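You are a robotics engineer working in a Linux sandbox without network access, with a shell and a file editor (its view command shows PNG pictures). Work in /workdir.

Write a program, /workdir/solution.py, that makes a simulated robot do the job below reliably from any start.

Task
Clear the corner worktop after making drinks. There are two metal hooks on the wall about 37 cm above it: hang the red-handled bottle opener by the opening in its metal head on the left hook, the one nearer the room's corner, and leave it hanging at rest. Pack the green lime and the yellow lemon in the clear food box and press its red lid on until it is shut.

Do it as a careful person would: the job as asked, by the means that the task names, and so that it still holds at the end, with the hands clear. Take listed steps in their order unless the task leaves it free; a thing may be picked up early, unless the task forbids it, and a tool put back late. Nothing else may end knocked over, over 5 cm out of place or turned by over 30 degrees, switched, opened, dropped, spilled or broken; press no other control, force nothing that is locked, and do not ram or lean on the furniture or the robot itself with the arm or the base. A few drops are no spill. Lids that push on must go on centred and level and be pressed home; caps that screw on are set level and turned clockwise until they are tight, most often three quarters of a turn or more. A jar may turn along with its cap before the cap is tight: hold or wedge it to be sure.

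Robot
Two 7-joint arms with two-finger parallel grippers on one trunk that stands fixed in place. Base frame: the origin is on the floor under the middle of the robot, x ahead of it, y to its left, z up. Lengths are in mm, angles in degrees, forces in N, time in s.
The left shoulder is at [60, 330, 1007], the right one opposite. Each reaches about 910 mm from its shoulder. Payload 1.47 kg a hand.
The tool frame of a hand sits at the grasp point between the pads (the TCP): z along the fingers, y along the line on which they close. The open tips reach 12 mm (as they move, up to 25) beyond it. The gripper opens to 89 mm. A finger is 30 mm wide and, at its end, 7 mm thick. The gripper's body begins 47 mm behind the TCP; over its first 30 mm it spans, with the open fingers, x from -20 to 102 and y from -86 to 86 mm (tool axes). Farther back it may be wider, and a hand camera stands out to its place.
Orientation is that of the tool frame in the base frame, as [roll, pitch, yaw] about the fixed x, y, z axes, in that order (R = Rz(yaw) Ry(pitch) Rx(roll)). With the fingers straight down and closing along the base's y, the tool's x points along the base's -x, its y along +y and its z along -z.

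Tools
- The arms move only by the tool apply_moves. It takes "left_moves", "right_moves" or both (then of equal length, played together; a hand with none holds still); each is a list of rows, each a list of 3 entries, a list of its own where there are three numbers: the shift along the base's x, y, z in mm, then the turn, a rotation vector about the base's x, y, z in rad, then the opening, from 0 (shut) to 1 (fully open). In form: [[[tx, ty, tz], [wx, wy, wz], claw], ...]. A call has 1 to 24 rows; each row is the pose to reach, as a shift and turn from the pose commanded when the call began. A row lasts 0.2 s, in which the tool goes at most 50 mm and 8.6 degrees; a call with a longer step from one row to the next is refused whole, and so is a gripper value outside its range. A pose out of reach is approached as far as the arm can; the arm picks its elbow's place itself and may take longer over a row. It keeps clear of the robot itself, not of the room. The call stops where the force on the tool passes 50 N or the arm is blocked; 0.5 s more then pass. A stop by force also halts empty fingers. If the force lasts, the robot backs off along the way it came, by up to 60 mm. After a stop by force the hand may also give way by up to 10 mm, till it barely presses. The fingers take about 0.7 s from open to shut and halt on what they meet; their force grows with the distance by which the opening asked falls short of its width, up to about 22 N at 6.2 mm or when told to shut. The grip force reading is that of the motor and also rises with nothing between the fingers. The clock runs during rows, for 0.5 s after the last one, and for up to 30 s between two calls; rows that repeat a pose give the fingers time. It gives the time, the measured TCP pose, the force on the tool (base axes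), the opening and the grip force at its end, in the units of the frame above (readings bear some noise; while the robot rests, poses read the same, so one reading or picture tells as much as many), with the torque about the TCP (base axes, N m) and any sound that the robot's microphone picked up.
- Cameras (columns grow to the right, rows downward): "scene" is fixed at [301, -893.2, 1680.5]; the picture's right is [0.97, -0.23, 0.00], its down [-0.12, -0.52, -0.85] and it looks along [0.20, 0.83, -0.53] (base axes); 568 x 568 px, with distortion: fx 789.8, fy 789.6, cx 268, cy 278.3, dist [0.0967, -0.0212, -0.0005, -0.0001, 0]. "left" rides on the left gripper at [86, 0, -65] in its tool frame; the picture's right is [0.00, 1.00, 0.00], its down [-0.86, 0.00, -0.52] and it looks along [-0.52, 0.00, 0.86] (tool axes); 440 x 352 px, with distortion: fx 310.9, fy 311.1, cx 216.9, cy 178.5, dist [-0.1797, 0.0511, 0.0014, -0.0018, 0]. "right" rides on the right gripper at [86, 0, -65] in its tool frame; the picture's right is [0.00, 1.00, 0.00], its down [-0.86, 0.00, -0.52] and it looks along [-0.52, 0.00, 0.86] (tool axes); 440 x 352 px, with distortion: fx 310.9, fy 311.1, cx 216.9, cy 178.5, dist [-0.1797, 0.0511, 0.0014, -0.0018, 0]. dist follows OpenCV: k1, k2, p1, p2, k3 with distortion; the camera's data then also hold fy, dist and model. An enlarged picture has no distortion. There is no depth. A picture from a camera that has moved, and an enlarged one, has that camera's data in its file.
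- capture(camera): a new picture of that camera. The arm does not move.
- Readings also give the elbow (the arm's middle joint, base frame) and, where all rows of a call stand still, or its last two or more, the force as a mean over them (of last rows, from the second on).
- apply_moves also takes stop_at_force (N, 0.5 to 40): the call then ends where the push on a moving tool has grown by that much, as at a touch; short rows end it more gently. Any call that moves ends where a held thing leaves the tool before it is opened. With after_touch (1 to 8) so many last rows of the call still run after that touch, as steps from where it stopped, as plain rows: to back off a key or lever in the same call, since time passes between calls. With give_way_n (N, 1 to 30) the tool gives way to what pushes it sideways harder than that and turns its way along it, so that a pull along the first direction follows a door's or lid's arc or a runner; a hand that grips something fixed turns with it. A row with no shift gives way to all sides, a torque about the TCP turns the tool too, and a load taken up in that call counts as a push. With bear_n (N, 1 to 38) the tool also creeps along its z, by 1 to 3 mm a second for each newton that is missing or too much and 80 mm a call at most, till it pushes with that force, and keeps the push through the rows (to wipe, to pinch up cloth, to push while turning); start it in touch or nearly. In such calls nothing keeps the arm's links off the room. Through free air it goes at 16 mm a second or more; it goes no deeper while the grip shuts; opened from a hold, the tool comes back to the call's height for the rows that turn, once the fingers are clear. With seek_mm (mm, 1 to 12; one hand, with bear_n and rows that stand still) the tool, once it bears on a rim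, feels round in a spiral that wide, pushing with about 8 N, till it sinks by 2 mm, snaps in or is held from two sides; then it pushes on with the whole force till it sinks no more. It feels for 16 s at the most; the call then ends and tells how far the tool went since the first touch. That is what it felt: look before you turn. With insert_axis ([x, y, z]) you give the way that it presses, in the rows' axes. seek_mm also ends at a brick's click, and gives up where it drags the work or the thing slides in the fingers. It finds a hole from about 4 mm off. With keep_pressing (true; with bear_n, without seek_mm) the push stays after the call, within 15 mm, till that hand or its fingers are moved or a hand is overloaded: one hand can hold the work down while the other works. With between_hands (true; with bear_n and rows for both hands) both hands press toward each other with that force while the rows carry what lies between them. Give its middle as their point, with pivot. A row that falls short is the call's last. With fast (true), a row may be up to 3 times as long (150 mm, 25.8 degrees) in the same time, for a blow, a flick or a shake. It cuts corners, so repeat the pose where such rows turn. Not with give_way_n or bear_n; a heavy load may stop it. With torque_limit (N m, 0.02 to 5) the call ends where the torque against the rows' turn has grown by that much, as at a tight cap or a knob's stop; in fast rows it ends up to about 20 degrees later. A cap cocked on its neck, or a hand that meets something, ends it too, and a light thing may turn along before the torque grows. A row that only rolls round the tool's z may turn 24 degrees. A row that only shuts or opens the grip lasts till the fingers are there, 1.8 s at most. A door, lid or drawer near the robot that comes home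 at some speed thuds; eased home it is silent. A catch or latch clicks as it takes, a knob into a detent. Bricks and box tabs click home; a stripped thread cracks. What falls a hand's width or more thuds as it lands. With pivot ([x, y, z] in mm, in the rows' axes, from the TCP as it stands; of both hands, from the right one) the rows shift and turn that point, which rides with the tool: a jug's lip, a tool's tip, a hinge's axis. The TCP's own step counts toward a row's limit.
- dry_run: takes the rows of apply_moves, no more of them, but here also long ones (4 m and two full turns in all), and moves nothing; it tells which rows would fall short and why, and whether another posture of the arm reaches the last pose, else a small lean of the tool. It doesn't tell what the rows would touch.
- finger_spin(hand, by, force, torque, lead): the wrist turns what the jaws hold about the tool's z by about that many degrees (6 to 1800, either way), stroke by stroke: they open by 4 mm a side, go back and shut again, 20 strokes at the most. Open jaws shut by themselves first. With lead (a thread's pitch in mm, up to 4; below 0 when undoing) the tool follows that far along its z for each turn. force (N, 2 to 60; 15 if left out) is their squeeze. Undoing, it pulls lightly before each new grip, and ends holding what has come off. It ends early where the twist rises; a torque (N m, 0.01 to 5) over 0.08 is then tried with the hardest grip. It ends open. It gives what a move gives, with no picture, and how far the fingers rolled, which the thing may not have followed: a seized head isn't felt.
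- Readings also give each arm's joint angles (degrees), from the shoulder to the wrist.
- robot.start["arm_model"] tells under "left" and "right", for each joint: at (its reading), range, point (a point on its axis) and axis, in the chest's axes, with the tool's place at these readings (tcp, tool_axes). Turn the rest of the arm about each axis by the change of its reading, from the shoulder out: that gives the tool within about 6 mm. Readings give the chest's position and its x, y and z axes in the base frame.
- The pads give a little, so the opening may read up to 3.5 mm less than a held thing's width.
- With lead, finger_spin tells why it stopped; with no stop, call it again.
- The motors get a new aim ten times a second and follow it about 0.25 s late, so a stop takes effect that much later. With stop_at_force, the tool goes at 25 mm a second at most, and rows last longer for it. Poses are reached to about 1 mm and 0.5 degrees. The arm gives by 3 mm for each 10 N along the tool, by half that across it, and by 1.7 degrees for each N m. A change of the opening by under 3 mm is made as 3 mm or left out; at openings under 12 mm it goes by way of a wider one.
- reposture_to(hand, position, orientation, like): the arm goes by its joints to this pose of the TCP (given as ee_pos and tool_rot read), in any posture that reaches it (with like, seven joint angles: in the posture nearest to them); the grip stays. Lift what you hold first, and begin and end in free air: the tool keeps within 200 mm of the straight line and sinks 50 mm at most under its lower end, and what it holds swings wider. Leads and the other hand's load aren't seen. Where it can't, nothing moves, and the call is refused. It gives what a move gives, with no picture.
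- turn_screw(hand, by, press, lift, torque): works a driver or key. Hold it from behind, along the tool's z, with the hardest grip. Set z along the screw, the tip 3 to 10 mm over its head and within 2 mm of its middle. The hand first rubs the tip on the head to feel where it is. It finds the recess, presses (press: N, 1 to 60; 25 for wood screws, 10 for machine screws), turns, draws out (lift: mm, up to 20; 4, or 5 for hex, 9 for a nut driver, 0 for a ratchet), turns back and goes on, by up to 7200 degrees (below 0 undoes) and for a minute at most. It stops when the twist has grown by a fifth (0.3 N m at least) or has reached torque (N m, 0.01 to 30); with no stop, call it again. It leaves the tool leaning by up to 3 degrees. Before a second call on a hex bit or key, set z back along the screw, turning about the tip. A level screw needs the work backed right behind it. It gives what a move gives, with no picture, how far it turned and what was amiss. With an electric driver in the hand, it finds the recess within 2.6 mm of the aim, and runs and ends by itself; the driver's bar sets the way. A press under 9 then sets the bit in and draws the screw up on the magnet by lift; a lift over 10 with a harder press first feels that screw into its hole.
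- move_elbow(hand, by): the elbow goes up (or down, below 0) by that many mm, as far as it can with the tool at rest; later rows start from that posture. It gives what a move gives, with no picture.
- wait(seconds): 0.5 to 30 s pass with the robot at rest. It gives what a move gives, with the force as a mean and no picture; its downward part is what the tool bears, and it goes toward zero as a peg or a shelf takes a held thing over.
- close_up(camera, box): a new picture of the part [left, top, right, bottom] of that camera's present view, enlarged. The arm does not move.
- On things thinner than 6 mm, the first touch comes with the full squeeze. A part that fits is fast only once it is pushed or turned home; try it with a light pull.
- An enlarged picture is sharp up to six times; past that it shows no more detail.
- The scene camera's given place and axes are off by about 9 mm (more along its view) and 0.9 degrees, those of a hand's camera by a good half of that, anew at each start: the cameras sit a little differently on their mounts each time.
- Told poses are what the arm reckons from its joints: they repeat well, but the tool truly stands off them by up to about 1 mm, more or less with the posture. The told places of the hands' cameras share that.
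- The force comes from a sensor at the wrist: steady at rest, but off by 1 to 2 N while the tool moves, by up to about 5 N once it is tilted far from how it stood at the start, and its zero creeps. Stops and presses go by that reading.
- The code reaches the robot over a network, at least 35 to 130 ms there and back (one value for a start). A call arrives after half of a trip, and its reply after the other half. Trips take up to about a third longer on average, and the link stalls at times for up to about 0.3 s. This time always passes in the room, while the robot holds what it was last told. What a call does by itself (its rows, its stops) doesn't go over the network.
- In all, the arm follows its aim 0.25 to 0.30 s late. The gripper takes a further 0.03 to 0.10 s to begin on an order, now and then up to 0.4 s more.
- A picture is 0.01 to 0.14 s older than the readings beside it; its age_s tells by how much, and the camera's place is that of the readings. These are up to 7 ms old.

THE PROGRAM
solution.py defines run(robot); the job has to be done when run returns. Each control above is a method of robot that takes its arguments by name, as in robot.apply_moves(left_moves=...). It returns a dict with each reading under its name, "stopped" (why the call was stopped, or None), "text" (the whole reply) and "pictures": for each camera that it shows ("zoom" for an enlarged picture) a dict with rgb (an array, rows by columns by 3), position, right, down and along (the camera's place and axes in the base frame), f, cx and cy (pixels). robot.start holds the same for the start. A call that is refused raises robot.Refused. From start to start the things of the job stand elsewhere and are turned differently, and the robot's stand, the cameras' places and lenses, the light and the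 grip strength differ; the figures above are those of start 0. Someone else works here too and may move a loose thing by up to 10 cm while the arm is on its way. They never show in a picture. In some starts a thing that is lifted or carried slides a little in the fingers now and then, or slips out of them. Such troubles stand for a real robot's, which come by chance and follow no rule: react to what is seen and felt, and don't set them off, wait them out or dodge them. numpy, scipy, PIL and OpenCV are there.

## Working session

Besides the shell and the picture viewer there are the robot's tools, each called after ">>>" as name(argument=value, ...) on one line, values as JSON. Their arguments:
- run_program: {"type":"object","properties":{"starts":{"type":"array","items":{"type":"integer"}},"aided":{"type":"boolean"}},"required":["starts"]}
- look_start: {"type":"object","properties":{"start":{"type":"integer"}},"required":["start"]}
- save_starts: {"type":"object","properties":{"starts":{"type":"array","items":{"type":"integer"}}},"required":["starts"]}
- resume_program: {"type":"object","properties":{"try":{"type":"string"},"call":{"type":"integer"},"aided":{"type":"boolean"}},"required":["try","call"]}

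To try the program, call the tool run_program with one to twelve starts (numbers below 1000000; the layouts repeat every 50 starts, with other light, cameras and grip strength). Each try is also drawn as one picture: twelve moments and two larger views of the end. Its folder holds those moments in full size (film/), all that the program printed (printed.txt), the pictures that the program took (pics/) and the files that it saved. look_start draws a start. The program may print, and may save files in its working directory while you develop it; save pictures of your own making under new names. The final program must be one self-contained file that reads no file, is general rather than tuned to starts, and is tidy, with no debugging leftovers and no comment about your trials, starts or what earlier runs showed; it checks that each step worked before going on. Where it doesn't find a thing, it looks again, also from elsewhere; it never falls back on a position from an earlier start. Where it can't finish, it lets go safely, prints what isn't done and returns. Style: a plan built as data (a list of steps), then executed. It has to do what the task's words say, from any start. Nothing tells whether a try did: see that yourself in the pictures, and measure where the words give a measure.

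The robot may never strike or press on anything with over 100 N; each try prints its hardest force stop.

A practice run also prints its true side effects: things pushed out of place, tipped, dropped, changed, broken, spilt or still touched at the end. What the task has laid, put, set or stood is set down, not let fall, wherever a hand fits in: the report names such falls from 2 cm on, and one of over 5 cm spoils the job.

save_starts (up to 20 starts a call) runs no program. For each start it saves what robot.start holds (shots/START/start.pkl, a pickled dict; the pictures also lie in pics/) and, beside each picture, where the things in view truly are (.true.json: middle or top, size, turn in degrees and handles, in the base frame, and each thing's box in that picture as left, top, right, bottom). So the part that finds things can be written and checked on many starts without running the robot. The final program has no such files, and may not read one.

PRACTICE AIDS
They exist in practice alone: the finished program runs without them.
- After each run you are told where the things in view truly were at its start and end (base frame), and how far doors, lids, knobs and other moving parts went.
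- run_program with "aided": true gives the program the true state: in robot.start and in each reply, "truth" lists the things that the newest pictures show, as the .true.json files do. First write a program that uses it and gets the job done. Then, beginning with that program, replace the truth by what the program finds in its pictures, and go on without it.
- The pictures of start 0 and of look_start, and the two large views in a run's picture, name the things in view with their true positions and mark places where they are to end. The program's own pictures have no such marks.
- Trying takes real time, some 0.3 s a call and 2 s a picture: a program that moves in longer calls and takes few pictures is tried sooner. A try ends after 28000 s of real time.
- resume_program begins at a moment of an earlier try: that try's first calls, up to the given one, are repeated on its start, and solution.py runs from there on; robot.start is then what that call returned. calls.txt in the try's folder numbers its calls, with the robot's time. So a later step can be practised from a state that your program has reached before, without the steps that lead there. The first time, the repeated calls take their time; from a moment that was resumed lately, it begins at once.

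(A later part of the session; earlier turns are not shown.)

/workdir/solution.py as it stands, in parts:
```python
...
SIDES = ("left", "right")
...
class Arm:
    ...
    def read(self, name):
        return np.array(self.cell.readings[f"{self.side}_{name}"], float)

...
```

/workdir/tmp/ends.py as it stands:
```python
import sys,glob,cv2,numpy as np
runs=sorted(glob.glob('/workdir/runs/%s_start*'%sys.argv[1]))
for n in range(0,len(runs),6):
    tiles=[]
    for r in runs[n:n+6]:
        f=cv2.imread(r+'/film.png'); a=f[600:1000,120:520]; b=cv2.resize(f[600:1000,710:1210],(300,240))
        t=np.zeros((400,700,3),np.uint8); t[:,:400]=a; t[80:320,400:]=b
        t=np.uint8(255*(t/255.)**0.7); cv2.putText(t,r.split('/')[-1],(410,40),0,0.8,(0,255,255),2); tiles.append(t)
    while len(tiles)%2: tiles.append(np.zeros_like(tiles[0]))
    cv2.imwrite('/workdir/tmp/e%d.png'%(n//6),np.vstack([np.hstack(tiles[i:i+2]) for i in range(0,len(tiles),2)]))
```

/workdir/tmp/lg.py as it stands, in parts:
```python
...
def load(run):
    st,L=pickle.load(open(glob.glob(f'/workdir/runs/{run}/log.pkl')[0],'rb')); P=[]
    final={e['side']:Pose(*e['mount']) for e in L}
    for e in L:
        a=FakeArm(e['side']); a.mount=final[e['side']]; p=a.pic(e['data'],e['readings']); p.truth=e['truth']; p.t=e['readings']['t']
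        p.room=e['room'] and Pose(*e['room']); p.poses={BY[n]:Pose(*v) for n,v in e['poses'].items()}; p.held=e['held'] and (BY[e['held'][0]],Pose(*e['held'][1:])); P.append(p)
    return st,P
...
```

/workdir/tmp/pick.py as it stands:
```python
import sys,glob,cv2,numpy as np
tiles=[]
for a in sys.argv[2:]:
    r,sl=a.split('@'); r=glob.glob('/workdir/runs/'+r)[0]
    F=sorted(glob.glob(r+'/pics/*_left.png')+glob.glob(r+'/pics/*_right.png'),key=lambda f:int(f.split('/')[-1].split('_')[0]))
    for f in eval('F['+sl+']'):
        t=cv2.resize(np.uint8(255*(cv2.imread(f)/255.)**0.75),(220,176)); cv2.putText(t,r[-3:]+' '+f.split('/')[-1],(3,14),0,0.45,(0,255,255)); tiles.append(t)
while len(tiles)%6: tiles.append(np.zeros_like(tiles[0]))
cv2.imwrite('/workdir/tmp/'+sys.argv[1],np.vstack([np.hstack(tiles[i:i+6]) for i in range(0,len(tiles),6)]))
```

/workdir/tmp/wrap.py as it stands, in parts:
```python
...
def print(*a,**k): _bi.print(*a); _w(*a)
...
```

View /workdir/tmp/m2.png

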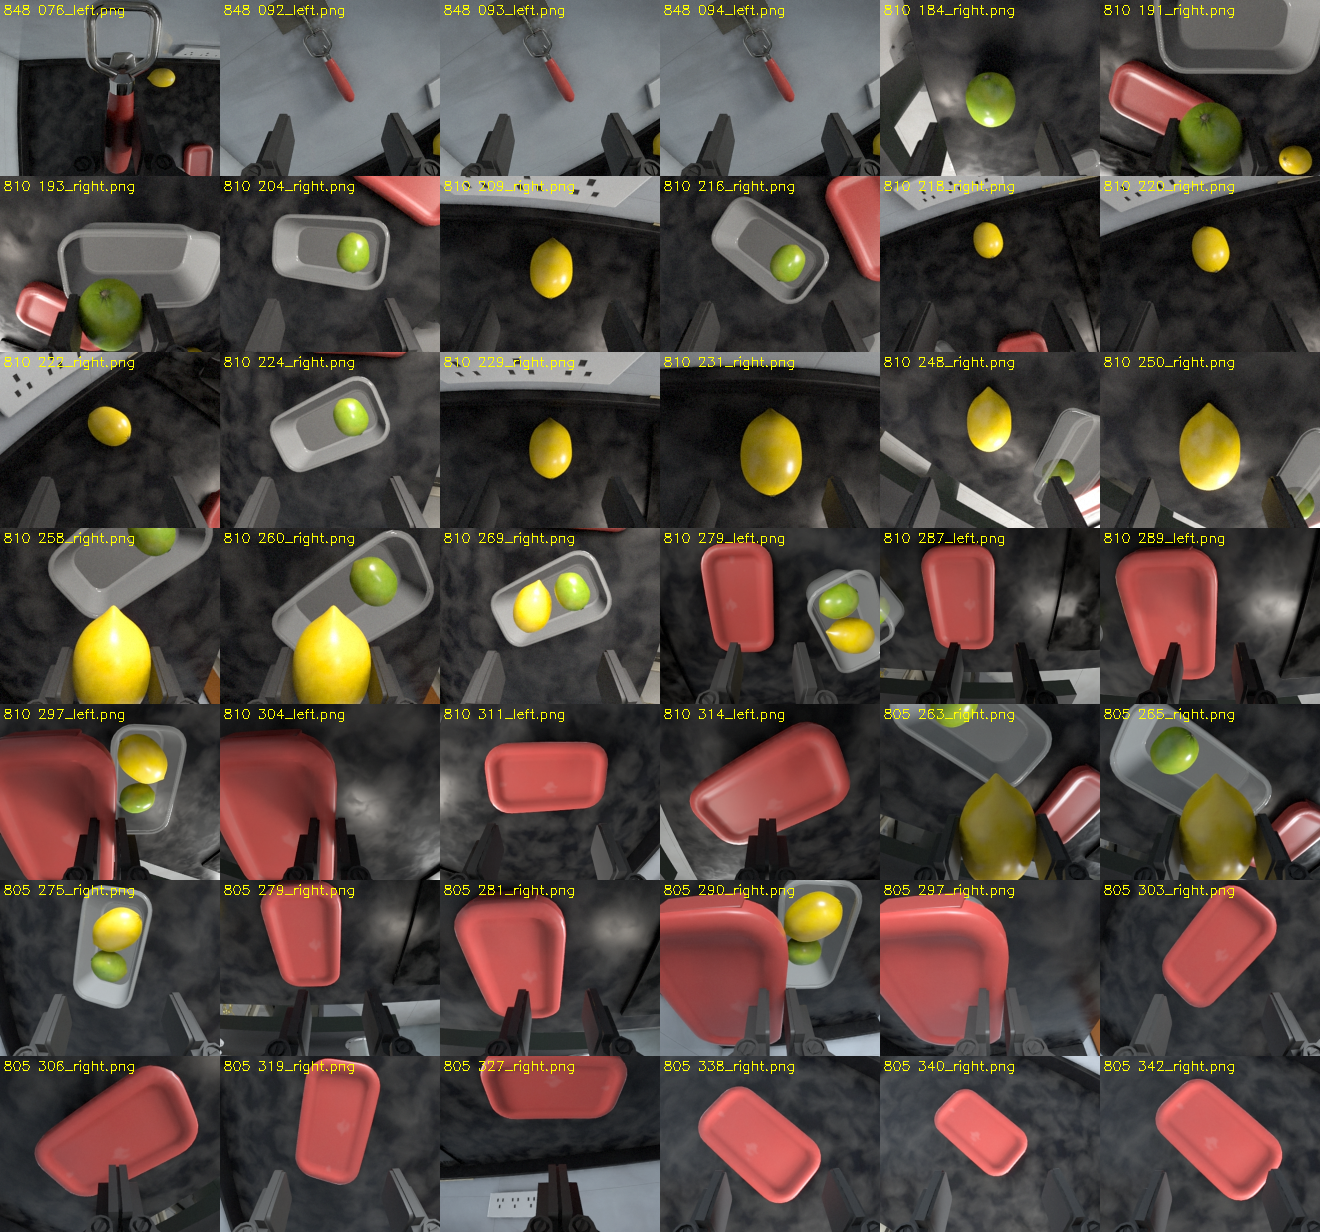

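>>> run_program(starts=[913,914,915,916,917,919,920,921,923,924,925,926])

```text
start 913: the program ran to its end; ended at 293 s after 153 calls; force stops 0; side effects: none; picture: runs/064_start913/film.png
truly, at the start (base frame, mm): bottle opener middle [691.0, 384.0, 812.0], turned 83.0 degrees; left corner hook top [753.0, 258.0, 1172.0], turned -90.0 degrees; lime middle [385.0, 468.0, 823.0], turned -93.0 degrees; food box middle [526.0, 240.0, 830.0], turned 29.0 degrees; lemon middle [698.0, 112.0, 828.0], turned 2.0 degrees; light switch middle [355.0, 540.0, 1236.0], turned to 6.0 degrees (shut -6.0, open 6.0); lid middle [409.0, -30.0, 813.0], turned 0.0 degrees
truly, at the end (base frame, mm): bottle opener middle [750.0, 258.0, 1108.0], turned 152.0 degrees; left corner hook top [753.0, 258.0, 1172.0], turned -90.0 degrees; lime middle [499.0, 218.0, 827.0], turned -68.0 degrees; food box middle [524.0, 238.0, 830.0], turned 29.0 degrees; lemon middle [552.0, 248.0, 832.0], turned 74.0 degrees
truly, parts that move: light switch turns from -6 (shut) to 6 (open) degrees: 6 at the start, 6 to 6 on the way, 6 at the end

start 914: the program ran to its end; ended at 395 s after 219 calls; force stops 0; side effects: none; picture: runs/064_start914/film.png
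truly, at the start (base frame, mm): bottle opener middle [732.0, -4.0, 812.0], turned 112.0 degrees; left corner hook top [803.0, 158.0, 1172.0], turned -90.0 degrees; lime middle [387.0, 262.0, 823.0], turned 6.0 degrees; food box middle [447.0, 65.0, 830.0], turned 135.0 degrees; lemon middle [593.0, -32.0, 828.0], turned -90.0 degrees; light switch middle [405.0, 440.0, 1236.0], turned to 6.0 degrees (shut -6.0, open 6.0)
truly, at the end (base frame, mm): bottle opener middle [802.0, 157.0, 1108.0], turned -172.0 degrees; left corner hook top [803.0, 158.0, 1172.0], turned -90.0 degrees; lime middle [438.0, 115.0, 827.0], turned 54.0 degrees; food box middle [458.0, 86.0, 830.0], turned 128.0 degrees; lemon middle [482.0, 65.0, 833.0], turned -80.0 degrees; light switch middle [405.0, 440.0, 1236.0], turned to 6.0 degrees (shut -6.0, open 6.0)
truly, parts that move: light switch turns from -6 (shut) to 6 (open) degrees: 6 at the start, 6 to 6 on the way, 6 at the end; left pan cupboard door turns from 0 (shut) to 88 (open) degrees: 0 at the start, 0 to 0 on the way, 0 at the end
Setback: the lid slipped out of the hand.

start 915: the program ran to its end; ended at 331 s after 177 calls; force stops 0; side effects: none; picture: runs/064_start915/film.png
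truly, at the start (base frame, mm): bottle opener middle [775.0, 362.0, 812.0], turned 52.0 degrees; left corner hook top [853.0, 158.0, 1172.0], turned -90.0 degrees; lime middle [606.0, 169.0, 823.0], turned -94.0 degrees; food box middle [506.0, 24.0, 830.0], turned 156.0 degrees; lemon middle [660.0, -66.0, 828.0], turned 1.0 degrees; light switch middle [455.0, 440.0, 1236.0], turned to 6.0 degrees (shut -6.0, open 6.0)
truly, at the end (base frame, mm): bottle opener middle [844.0, 158.0, 1110.0], turned 152.0 degrees; left corner hook top [853.0, 158.0, 1172.0], turned -90.0 degrees; food box middle [503.0, 25.0, 830.0], turned 156.0 degrees; lemon middle [477.0, 35.0, 832.0], turned 106.0 degrees; light switch middle [455.0, 440.0, 1236.0], turned to 6.0 degrees (shut -6.0, open 6.0)
truly, parts that move: light switch turns from -6 (shut) to 6 (open) degrees: 6 at the start, 6 to 6 on the way, 6 at the end

start 916: the program ran to its end; ended at 353 s after 201 calls; force stops 0; side effects: none; picture: runs/064_start916/film.png
truly, at the start (base frame, mm): bottle opener middle [489.0, 502.0, 812.0], turned 179.0 degrees; lime middle [390.0, 268.0, 823.0], turned 90.0 degrees; food box middle [305.0, 206.0, 830.0], turned 92.0 degrees; lemon middle [682.0, 236.0, 828.0], turned -5.0 degrees; light switch middle [355.0, 540.0, 1236.0], turned to 6.0 degrees (shut -6.0, open 6.0)
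truly, at the end (base frame, mm): bottle opener middle [744.0, 258.0, 1110.0], turned 177.0 degrees; food box middle [303.0, 205.0, 830.0], turned 92.0 degrees; light switch middle [355.0, 540.0, 1236.0], turned to 6.0 degrees (shut -6.0, open 6.0)
truly, parts that move: light switch turns from -6 (shut) to 6 (open) degrees: 6 at the start, 6 to 6 on the way, 6 at the end

start 917: the program ran to its end; ended at 407 s after 223 calls; force stops 0; side effects: none; picture: runs/064_start917/film.png
truly, at the start (base frame, mm): bottle opener middle [699.0, 345.0, 812.0], turned 88.0 degrees; left corner hook top [853.0, 158.0, 1172.0], turned -90.0 degrees; lime middle [440.0, 198.0, 823.0], turned -8.0 degrees; food box middle [416.0, 55.0, 830.0], turned -124.0 degrees; lemon middle [734.0, 39.0, 828.0], turned -180.0 degrees; light switch middle [455.0, 440.0, 1236.0], turned to 6.0 degrees (shut -6.0, open 6.0)
truly, at the end (base frame, mm): bottle opener middle [850.0, 159.0, 1110.0], turned 21.0 degrees; left corner hook top [853.0, 158.0, 1172.0], turned -90.0 degrees; food box middle [413.0, 58.0, 830.0], turned -125.0 degrees; light switch middle [455.0, 440.0, 1236.0], turned to 6.0 degrees (shut -6.0, open 6.0)
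truly, parts that move: light switch turns from -6 (shut) to 6 (open) degrees: 6 at the start, 6 to 6 on the way, 6 at the end; left pan cupboard door turns from 0 (shut) to 88 (open) degrees: 0 at the start, 0 to 0 on the way, 0 at the end
Setback: the bottle opener slipped out of the hand.

start 919: the program ran to its end; ended at 394 s after 211 calls; force stops 0; side effects: none; picture: runs/064_start919/film.png
truly, at the start (base frame, mm): bottle opener middle [696.0, 143.0, 812.0], turned -128.0 degrees; left corner hook top [853.0, 158.0, 1172.0], turned -90.0 degrees; lime middle [507.0, 339.0, 823.0], turned -8.0 degrees; food box middle [458.0, 76.0, 830.0], turned -42.0 degrees; lemon middle [722.0, -68.0, 828.0], turned 90.0 degrees; light switch middle [455.0, 440.0, 1236.0], turned to 6.0 degrees (shut -6.0, open 6.0)
truly, at the end (base frame, mm): bottle opener middle [856.0, 158.0, 1108.0], turned 3.0 degrees; left corner hook top [853.0, 158.0, 1172.0], turned -90.0 degrees; lime middle [480.0, 53.0, 827.0], turned -141.0 degrees; food box middle [453.0, 70.0, 830.0], turned -42.0 degrees; lemon middle [431.0, 88.0, 833.0], turned 89.0 degrees; light switch middle [455.0, 440.0, 1236.0], turned to 6.0 degrees (shut -6.0, open 6.0)
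truly, parts that move: light switch turns from -6 (shut) to 6 (open) degrees: 6 at the start, 6 to 6 on the way, 6 at the end
Setback: the bottle opener slipped out of the hand.

start 920: the program ran to its end; ended at 315 s after 176 calls; force stops 0; side effects: none; picture: runs/064_start920/film.png
truly, at the start (base frame, mm): bottle opener middle [709.0, 70.0, 812.0], turned 6.0 degrees; left corner hook top [853.0, 158.0, 1172.0], turned -90.0 degrees; lime middle [527.0, 352.0, 823.0], turned -175.0 degrees; food box middle [454.0, 86.0, 830.0], turned 32.0 degrees; lemon middle [786.0, 153.0, 828.0], turned 89.0 degrees; light switch middle [455.0, 440.0, 1236.0], turned to 6.0 degrees (shut -6.0, open 6.0)
truly, at the end (base frame, mm): bottle opener middle [843.0, 157.0, 1110.0], turned -151.0 degrees; left corner hook top [853.0, 158.0, 1172.0], turned -90.0 degrees; lime middle [485.0, 101.0, 828.0], turned -46.0 degrees; food box middle [454.0, 89.0, 830.0], turned 31.0 degrees; lemon middle [436.0, 76.0, 833.0], turned 87.0 degrees; light switch middle [455.0, 440.0, 1236.0], turned to 6.0 degrees (shut -6.0, open 6.0)
truly, parts that move: light switch turns from -6 (shut) to 6 (open) degrees: 6 at the start, 6 to 6 on the way, 6 at the end; right pan cupboard door turns from 0 (shut) to 100 (open) degrees: 0 at the start, 0 to 0 on the way, 0 at the end

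start 921: the program ran to its end; ended at 378 s after 206 calls; force stops 0; side effects: none; picture: runs/064_start921/film.png
truly, at the start (base frame, mm): bottle opener middle [594.0, 225.0, 812.0], turned 97.0 degrees; left corner hook top [853.0, 158.0, 1172.0], turned -90.0 degrees; lime middle [425.0, 232.0, 823.0], turned 81.0 degrees; food box middle [412.0, 81.0, 830.0], turned -132.0 degrees; lemon middle [710.0, 0.0, 828.0], turned 0.0 degrees; light switch middle [455.0, 440.0, 1236.0], turned to 6.0 degrees (shut -6.0, open 6.0)
truly, at the end (base frame, mm): bottle opener middle [855.0, 159.0, 1108.0], turned 27.0 degrees; left corner hook top [853.0, 158.0, 1172.0], turned -90.0 degrees; lime middle [433.0, 107.0, 827.0], turned 146.0 degrees; food box middle [410.0, 83.0, 830.0], turned -132.0 degrees; lemon middle [392.0, 67.0, 834.0], turned -3.0 degrees; light switch middle [455.0, 440.0, 1236.0], turned to 6.0 degrees (shut -6.0, open 6.0)
truly, parts that move: light switch turns from -6 (shut) to 6 (open) degrees: 6 at the start, 6 to 6 on the way, 6 at the end; left pan cupboard door turns from 0 (shut) to 88 (open) degrees: 0 at the start, 0 to 0 on the way, 0 at the end
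Setback: the bottle opener slipped out of the hand.

start 923: the program ran to its end; ended at 340 s after 180 calls; force stops 0; side effects: none; picture: runs/064_start923/film.png
truly, at the start (base frame, mm): bottle opener middle [727.0, 55.0, 812.0], turned 92.0 degrees; left corner hook top [903.0, 158.0, 1172.0], turned -90.0 degrees; lime middle [480.0, 271.0, 823.0], turned 88.0 degrees; food box middle [623.0, 121.0, 830.0], turned -98.0 degrees; lemon middle [709.0, -105.0, 828.0], turned 93.0 degrees; light switch middle [505.0, 440.0, 1236.0], turned to 6.0 degrees (shut -6.0, open 6.0)
truly, at the end (base frame, mm): bottle opener middle [894.0, 157.0, 1110.0], turned -175.0 degrees; left corner hook top [903.0, 158.0, 1172.0], turned -90.0 degrees; food box middle [622.0, 119.0, 830.0], turned -98.0 degrees; light switch middle [505.0, 440.0, 1236.0], turned to 6.0 degrees (shut -6.0, open 6.0)
truly, parts that move: light switch turns from -6 (shut) to 6 (open) degrees: 6 at the start, 6 to 6 on the way, 6 at the end; left pan cupboard door turns from 0 (shut) to 88 (open) degrees: 0 at the start, 0 to 0 on the way, 0 at the end

start 924: the program ran to its end; ended at 343 s after 186 calls; force stops 0; side effects: none; picture: runs/064_start924/film.png
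truly, at the start (base frame, mm): bottle opener middle [571.0, 186.0, 812.0], turned 134.0 degrees; left corner hook top [853.0, 158.0, 1172.0], turned -90.0 degrees; lime middle [394.0, 257.0, 823.0], turned -99.0 degrees; food box middle [395.0, 42.0, 830.0], turned -88.0 degrees; lemon middle [710.0, 0.0, 828.0], turned 0.0 degrees; light switch middle [455.0, 440.0, 1236.0], turned to 6.0 degrees (shut -6.0, open 6.0)
truly, at the end (base frame, mm): bottle opener middle [851.0, 157.0, 1108.0], turned -170.0 degrees; left corner hook top [853.0, 158.0, 1172.0], turned -90.0 degrees; food box middle [392.0, 40.0, 830.0], turned -90.0 degrees; light switch middle [455.0, 440.0, 1236.0], turned to 6.0 degrees (shut -6.0, open 6.0)
truly, parts that move: light switch turns from -6 (shut) to 6 (open) degrees: 6 at the start, 6 to 6 on the way, 6 at the end; left pan cupboard door turns from 0 (shut) to 88 (open) degrees: 0 at the start, 0 to 0 on the way, 0 at the end

start 925: the program ran to its end; ended at 450 s after 241 calls; force stops 0; side effects: none; picture: runs/064_start925/film.png
truly, at the start (base frame, mm): bottle opener middle [774.0, 115.0, 812.0], turned -137.0 degrees; lime middle [514.0, 266.0, 823.0], turned 93.0 degrees; food box middle [504.0, 50.0, 830.0], turned -99.0 degrees; lemon middle [815.0, -137.0, 828.0], turned -86.0 degrees
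truly, at the end (base frame, mm): bottle opener middle [893.0, 158.0, 1110.0], turned 167.0 degrees; lime middle [504.0, 15.0, 827.0], turned -1.0 degrees; food box middle [505.0, 50.0, 830.0], turned -99.0 degrees; lemon middle [508.0, 74.0, 832.0], turned -47.0 degrees
truly, parts that move: left pan cupboard door turns from 0 (shut) to 88 (open) degrees: 0 at the start, 0 to 0 on the way, 0 at the end

start 926: the program ran to its end; ended at 330 s after 177 calls; force stops 0; side effects: none; picture: runs/064_start926/film.png
truly, at the start (base frame, mm): bottle opener middle [618.0, 158.0, 812.0], turned 130.0 degrees; left corner hook top [803.0, 208.0, 1172.0], turned -90.0 degrees; lime middle [499.0, 319.0, 823.0], turned 2.0 degrees; food box middle [372.0, 106.0, 830.0], turned -74.0 degrees; lemon middle [759.0, -159.0, 828.0], turned -175.0 degrees
truly, at the end (base frame, mm): bottle opener middle [802.0, 207.0, 1108.0], turned -176.0 degrees; left corner hook top [803.0, 208.0, 1172.0], turned -90.0 degrees; food box middle [370.0, 106.0, 830.0], turned -75.0 degrees; light switch middle [405.0, 490.0, 1236.0], turned to 6.0 degrees (shut -6.0, open 6.0)
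truly, parts that move: light switch turns from -6 (shut) to 6 (open) degrees: 6 at the start, 6 to 6 on the way, 6 at the end
```

```bash
cd /workdir/tmp; export OMP_NUM_THREADS=1; python ends.py 064; python pick.py m2.png '064*915@-5:-4' '064*916@-5:-3' '064*917@-5:-3' '064*923@-5:-3' '064*924@-5:-3' '064*926@-5:-3' '064*915@-4:-3'; tail -1 ../runs/064_start926/calls.txt;  tail -1 ../runs/064_start914/calls.txt
```

```text
177 329.6 s wait
219 394.7 s wait
```

View /workdir/tmp/e0.png

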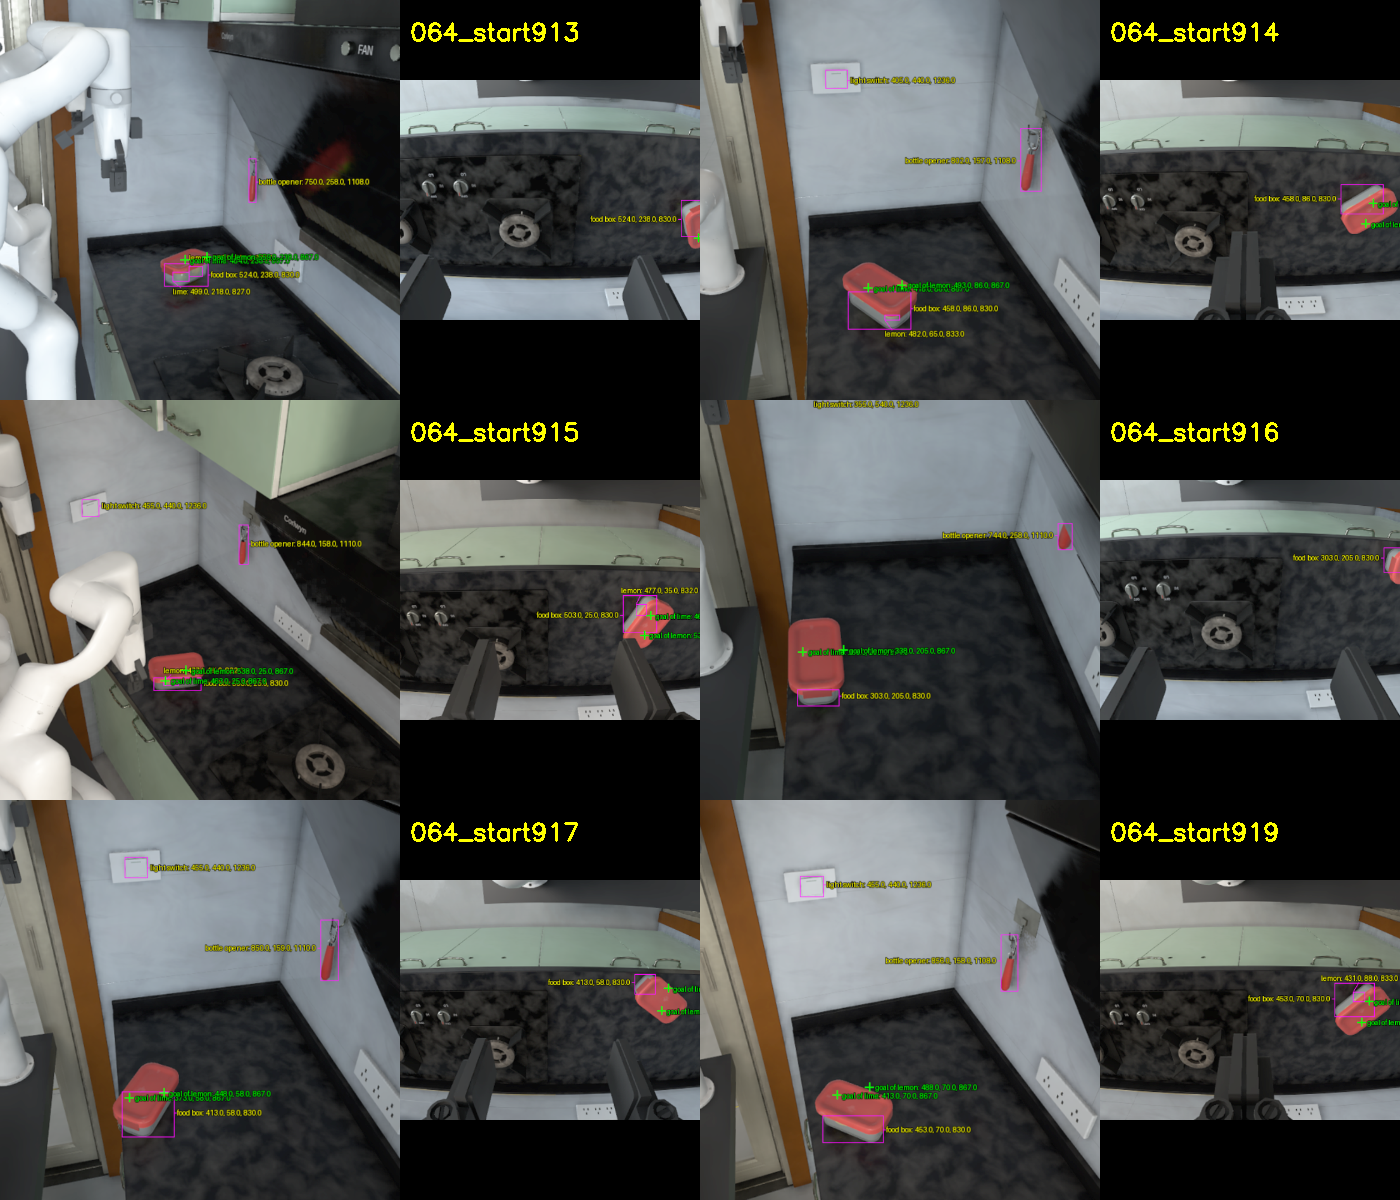

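View /workdir/tmp/e1.png

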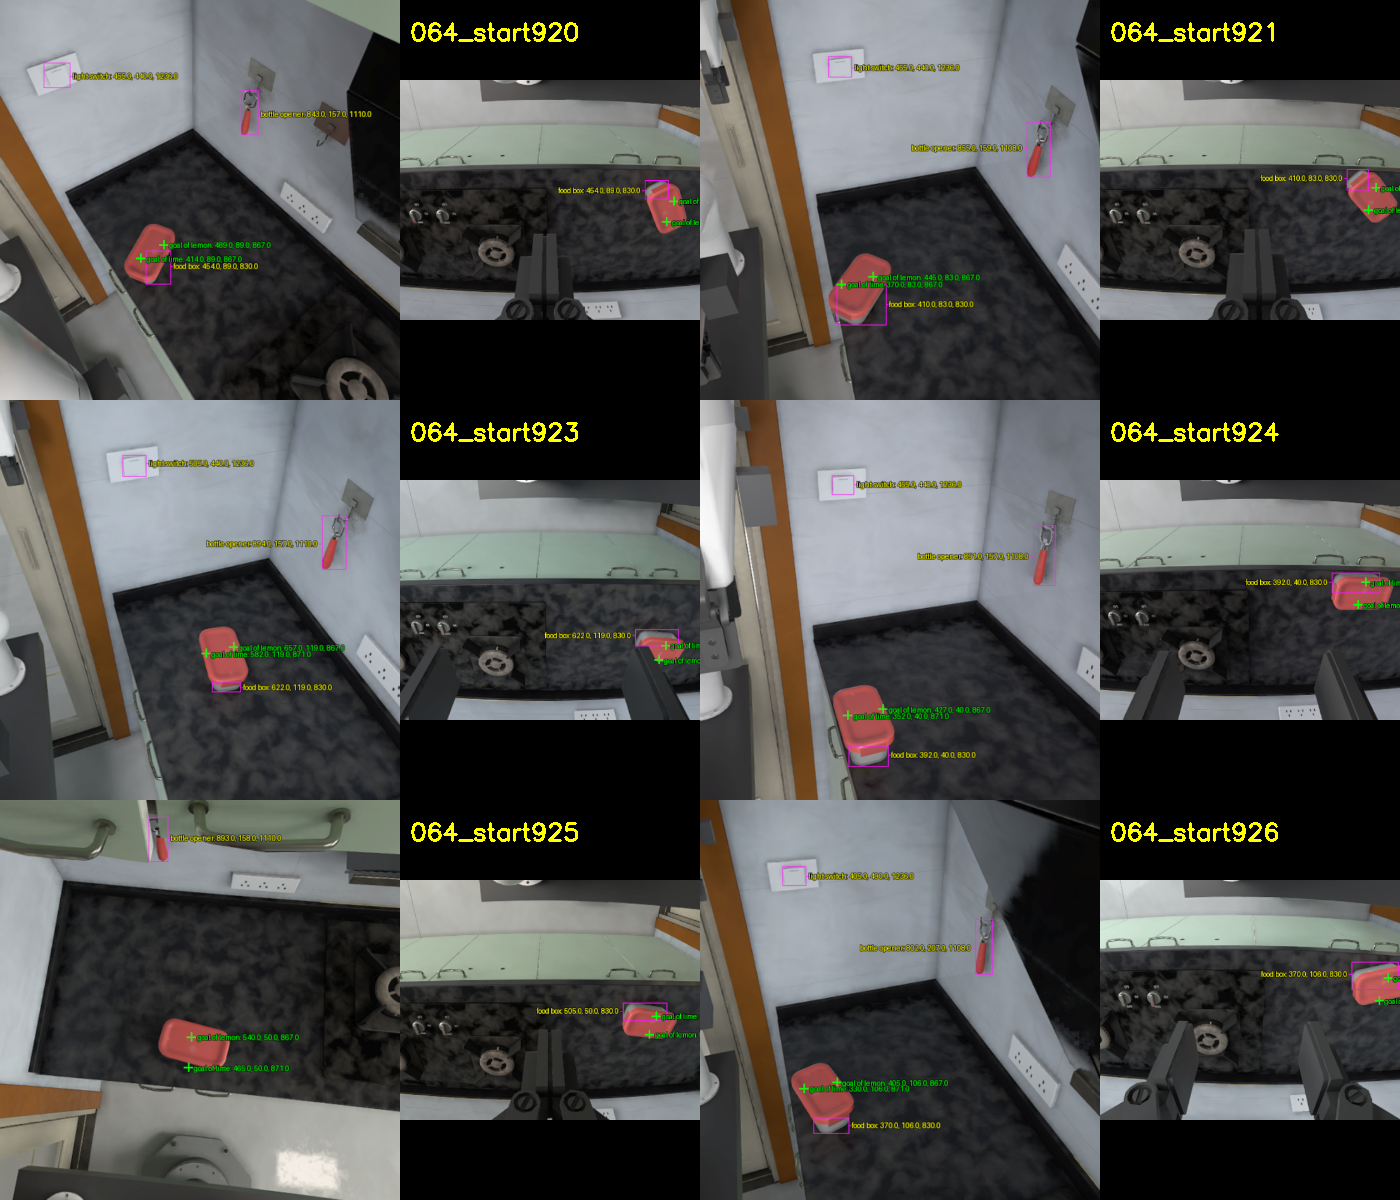

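View /workdir/tmp/m2.png

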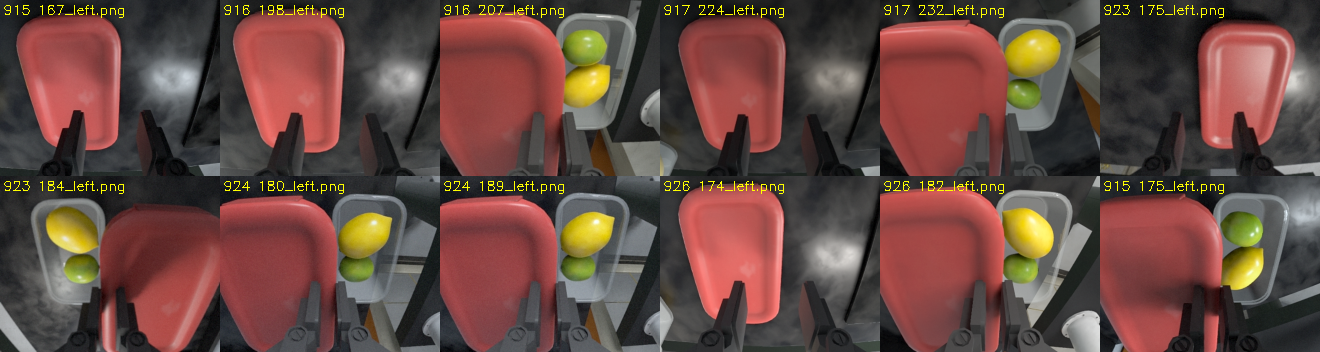

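```bash
cd /workdir; python - <<'E'
s=open('old/final_3.py').read()
s+='''

def run(robot):
    r = robot.start
    for side in SIDES:
        for t in robot.capture(camera=side).get("truth") or []:
            print(side, t["name"], t.get("centre"))
    for t in robot.capture(camera="scene").get("truth") or []:
        print("scene", t["name"], t.get("centre"))
'''
open('solution.py','w').write(s)
E
grep -n "capture" runs/064_start926/calls.txt | tail -2; tail -16 runs/064_start926/calls.txt | tr '\n' ';'; echo; tail -16 runs/064_start914/calls.txt | tr '\n' ';'; grep -h "lid" runs/057_start334/dev.txt | tail -5
```

```text
162:162 289.0 s capture
165:165 293.4 s capture
162 289.0 s capture;163 290.9 s apply_moves;164 293.0 s apply_moves;165 293.4 s capture;166 299.9 s apply_moves;167 301.2 s apply_moves;168 302.2 s apply_moves;169 305.2 s apply_moves;170 308.2 s apply_moves;171 310.1 s apply_moves;172 311.9 s apply_moves;173 314.5 s wait;174 316.2 s apply_moves;175 317.7 s reposture_to;176 319.1 s reposture_to;177 329.6 s wait;
204 354.1 s capture;205 359.8 s apply_moves;206 361.2 s apply_moves;207 362.2 s apply_moves;208 365.2 s apply_moves;209 367.3 s apply_moves;210 368.9 s apply_moves;211 371.5 s wait;212 373.3 s apply_moves;213 375.1 s reposture_to;214 376.9 s reposture_to;215 378.8 s reposture_to;216 380.6 s reposture_to;217 382.4 s reposture_to;218 384.1 s reposture_to;219 394.7 s wait; 312.2 #33 lid seen 0.98/0.91 [472.4 -9.5 814.1] moved 1 err [1.4 0.5 1.1] 0°
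 339.4 let go lid True w 12.0->24.0 [554.3 152.8 861. ] in box [-0.3 2.3 31.1] [-0.2 -0.1 -0.2]
 344.1 STEP press the lid shut (real 370s, call 200)
 347.7 #37 lid seen 0.99/0.79 [554.6 152.2 861.4] moved 1 err [-0.4 0.2 0.4] 1°
 366.9 STEP leave the lid shut (real 394s, call 211)
```

>>> resume_program(try="064_start926", call=177, aided=true)

```text
start 926: the program ran to its end; ended at 330 s after 3 calls; force stops 0; side effects: none; picture: runs/065_start926/film.png
truly, at the start (base frame, mm): bottle opener middle [618.0, 158.0, 812.0], turned 130.0 degrees; left corner hook top [803.0, 208.0, 1172.0], turned -90.0 degrees; lime middle [499.0, 319.0, 823.0], turned 2.0 degrees; food box middle [372.0, 106.0, 830.0], turned -74.0 degrees; lemon middle [759.0, -159.0, 828.0], turned -175.0 degrees
truly, at the end (base frame, mm): bottle opener middle [802.0, 207.0, 1108.0], turned -176.0 degrees; left corner hook top [803.0, 208.0, 1172.0], turned -90.0 degrees; food box middle [370.0, 106.0, 830.0], turned -75.0 degrees; light switch middle [405.0, 490.0, 1236.0], turned to 6.0 degrees (shut -6.0, open 6.0)
truly, parts that move: light switch turns from -6 (shut) to 6 (open) degrees: 6 at the start, 6 to 6 on the way, 6 at the end
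left bottle opener [802.0, 207.0, 1108.0]
left left corner hook None
left lime [364.0, 144.0, 827.0]
left food box [370.0, 106.0, 830.0]
left lemon [378.0, 82.0, 833.0]
left light switch [405.0, 490.0, 1236.0]
right bottle opener [802.0, 207.0, 1108.0]
right left corner hook None
right lime [364.0, 144.0, 827.0]
right food box [370.0, 106.0, 830.0]
right lemon [378.0, 82.0, 833.0]
right light switch [405.0, 490.0, 1236.0]
scene bottle opener [802.0, 207.0, 1108.0]
scene left corner hook None
scene food box [370.0, 106.0, 830.0]
scene light switch [405.0, 490.0, 1236.0]
```

```bash
cd /workdir; cp solution.py tmp/probe_lid.py; cp old/final_3.py solution.py; cmp solution.py runs/064_start926/solution.py && echo restored
```

```text
restored
```

```bash
cd /workdir/tmp; export OMP_NUM_THREADS=1; cat > shut.py <<'E'
import glob,pickle,re,os
from collections import Counter
before,after=Counter(),Counter()
for r in sorted(glob.glob('/workdir/runs/0[345]*')):
    if not os.path.exists(r+'/log.pkl') or not os.path.exists(r+'/dev.txt'): continue
    ev=[(float(m[1]),m[2].rfind('snap')>m[2].rfind('pop')) for m in re.finditer(r'^\s*([\d.]+) +! (.*(?:snap|pop).*)$',open(r+'/dev.txt').read(),re.M)]
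    if not ev: continue
    try: st,L=pickle.load(open(r+'/log.pkl','rb'))
    except Exception: continue
    for l in L:
        t=l['readings']['t']; past=[s for u,s in ev if u<=t]; lid=l['truth'].get('lid')
        if past and past[-1]: after[lid and lid.get('centre') and lid['centre'][2]]+=1
        elif 0<ev[0][0]-t<25 and not l['held']: before[lid and lid.get('centre') and lid['centre'][2]]+=1
print('just before the snap',before); print('after the snap',after)
E
python shut.py
```

```text
just before the snap Counter({861.0: 218, 862.0: 10, 863.0: 2})
after the snap Counter({859.0: 57})
```

```bash
cd /workdir; cat > solution.py <<'E'
def run(robot):
    robot.wait(seconds=20)
    for side in ("left", "right"):
        print(side, [(t["name"], t.get("centre")) for t in robot.capture(camera=side).get("truth") or [] if t["name"] in ("lid", "lime", "lemon")])
E
```

```text
(no output)
```

>>> resume_program(try="064_start926", call=174, aided=true)

```text
start 926: the program ran to its end; ended at 337 s after 3 calls; force stops 0; side effects: none; picture: runs/066_start926/film.png
truly, at the start (base frame, mm): bottle opener middle [618.0, 158.0, 812.0], turned 130.0 degrees; left corner hook top [803.0, 208.0, 1172.0], turned -90.0 degrees; lime middle [499.0, 319.0, 823.0], turned 2.0 degrees; food box middle [372.0, 106.0, 830.0], turned -74.0 degrees; lemon middle [759.0, -159.0, 828.0], turned -175.0 degrees
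truly, at the end (base frame, mm): bottle opener middle [802.0, 207.0, 1108.0], turned -176.0 degrees; left corner hook top [803.0, 208.0, 1172.0], turned -90.0 degrees; food box middle [370.0, 106.0, 830.0], turned -75.0 degrees; lid middle [370.0, 106.0, 859.0], turned -75.0 degrees
left [('lime', [364.0, 144.0, 827.0]), ('lemon', [378.0, 82.0, 833.0]), ('lid', [370.0, 106.0, 859.0])]
right [('lime', [364.0, 144.0, 827.0]), ('lemon', [378.0, 82.0, 833.0]), ('lid', [370.0, 106.0, 859.0])]
```

>>> resume_program(try="064_start914", call=212, aided=true)

```text
start 914: the program ran to its end; ended at 394 s after 3 calls; force stops 0; side effects: none; picture: runs/067_start914/film.png
truly, at the start (base frame, mm): bottle opener middle [732.0, -4.0, 812.0], turned 112.0 degrees; left corner hook top [803.0, 158.0, 1172.0], turned -90.0 degrees; lime middle [387.0, 262.0, 823.0], turned 6.0 degrees; food box middle [447.0, 65.0, 830.0], turned 135.0 degrees; lemon middle [593.0, -32.0, 828.0], turned -90.0 degrees; light switch middle [405.0, 440.0, 1236.0], turned to 6.0 degrees (shut -6.0, open 6.0)
truly, at the end (base frame, mm): bottle opener middle [802.0, 157.0, 1108.0], turned -172.0 degrees; left corner hook top [803.0, 158.0, 1172.0], turned -90.0 degrees; food box middle [458.0, 86.0, 830.0], turned 128.0 degrees; lemon middle [482.0, 65.0, 833.0], turned -80.0 degrees; lid middle [458.0, 86.0, 859.0], turned -52.0 degrees; light switch middle [405.0, 440.0, 1236.0], turned to 6.0 degrees (shut -6.0, open 6.0)
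truly, parts that move: light switch turns from -6 (shut) to 6 (open) degrees: 6 at the start, 6 to 6 on the way, 6 at the end; left pan cupboard door turns from 0 (shut) to 88 (open) degrees: 0 at the start, 0 to 0 on the way, 0 at the end
left [('lime', [438.0, 115.0, 827.0]), ('lemon', [482.0, 65.0, 833.0]), ('lid', [458.0, 86.0, 859.0])]
right [('lime', [438.0, 115.0, 827.0]), ('lemon', [482.0, 65.0, 833.0]), ('lid', [458.0, 86.0, 859.0])]
```

```bash
cd /workdir; cp old/final_3.py solution.py; cmp solution.py runs/064_start926/solution.py && cmp solution.py runs/063_start834/solution.py && echo restored; grep -nE "open\(|pickle|truth|\.load|imread|imwrite" solution.py; grep -n "print(" solution.py; for p in "slipped" "opener slipped" "lid slipped"; do echo "$p: $(grep -l "$p" runs/06[34]*/printed.txt | wc -l) tries, $(cat runs/06[34]*/printed.txt | grep -c "$p") times"; done; cat runs/06[34]*/printed.txt | sort | uniq -c
```

```text
restored
333:        self.loaded = len(load) > 0
363:        if self.loaded:
2123:        print(f"Setback: {setback}.")
2155:            print(f"Not done: {step.name}.")
slipped: 9 tries, 19 times
opener slipped: 8 tries, 13 times
lid slipped: 4 tries, 6 times
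      1 Setback: something is in the way above the lemon.
     13 Setback: the bottle opener slipped out of the hand.
      1 Setback: the fingers did not catch the lid.
      6 Setback: the lid slipped out of the hand.
      2 Setback: the two hooks are not to be seen.
```

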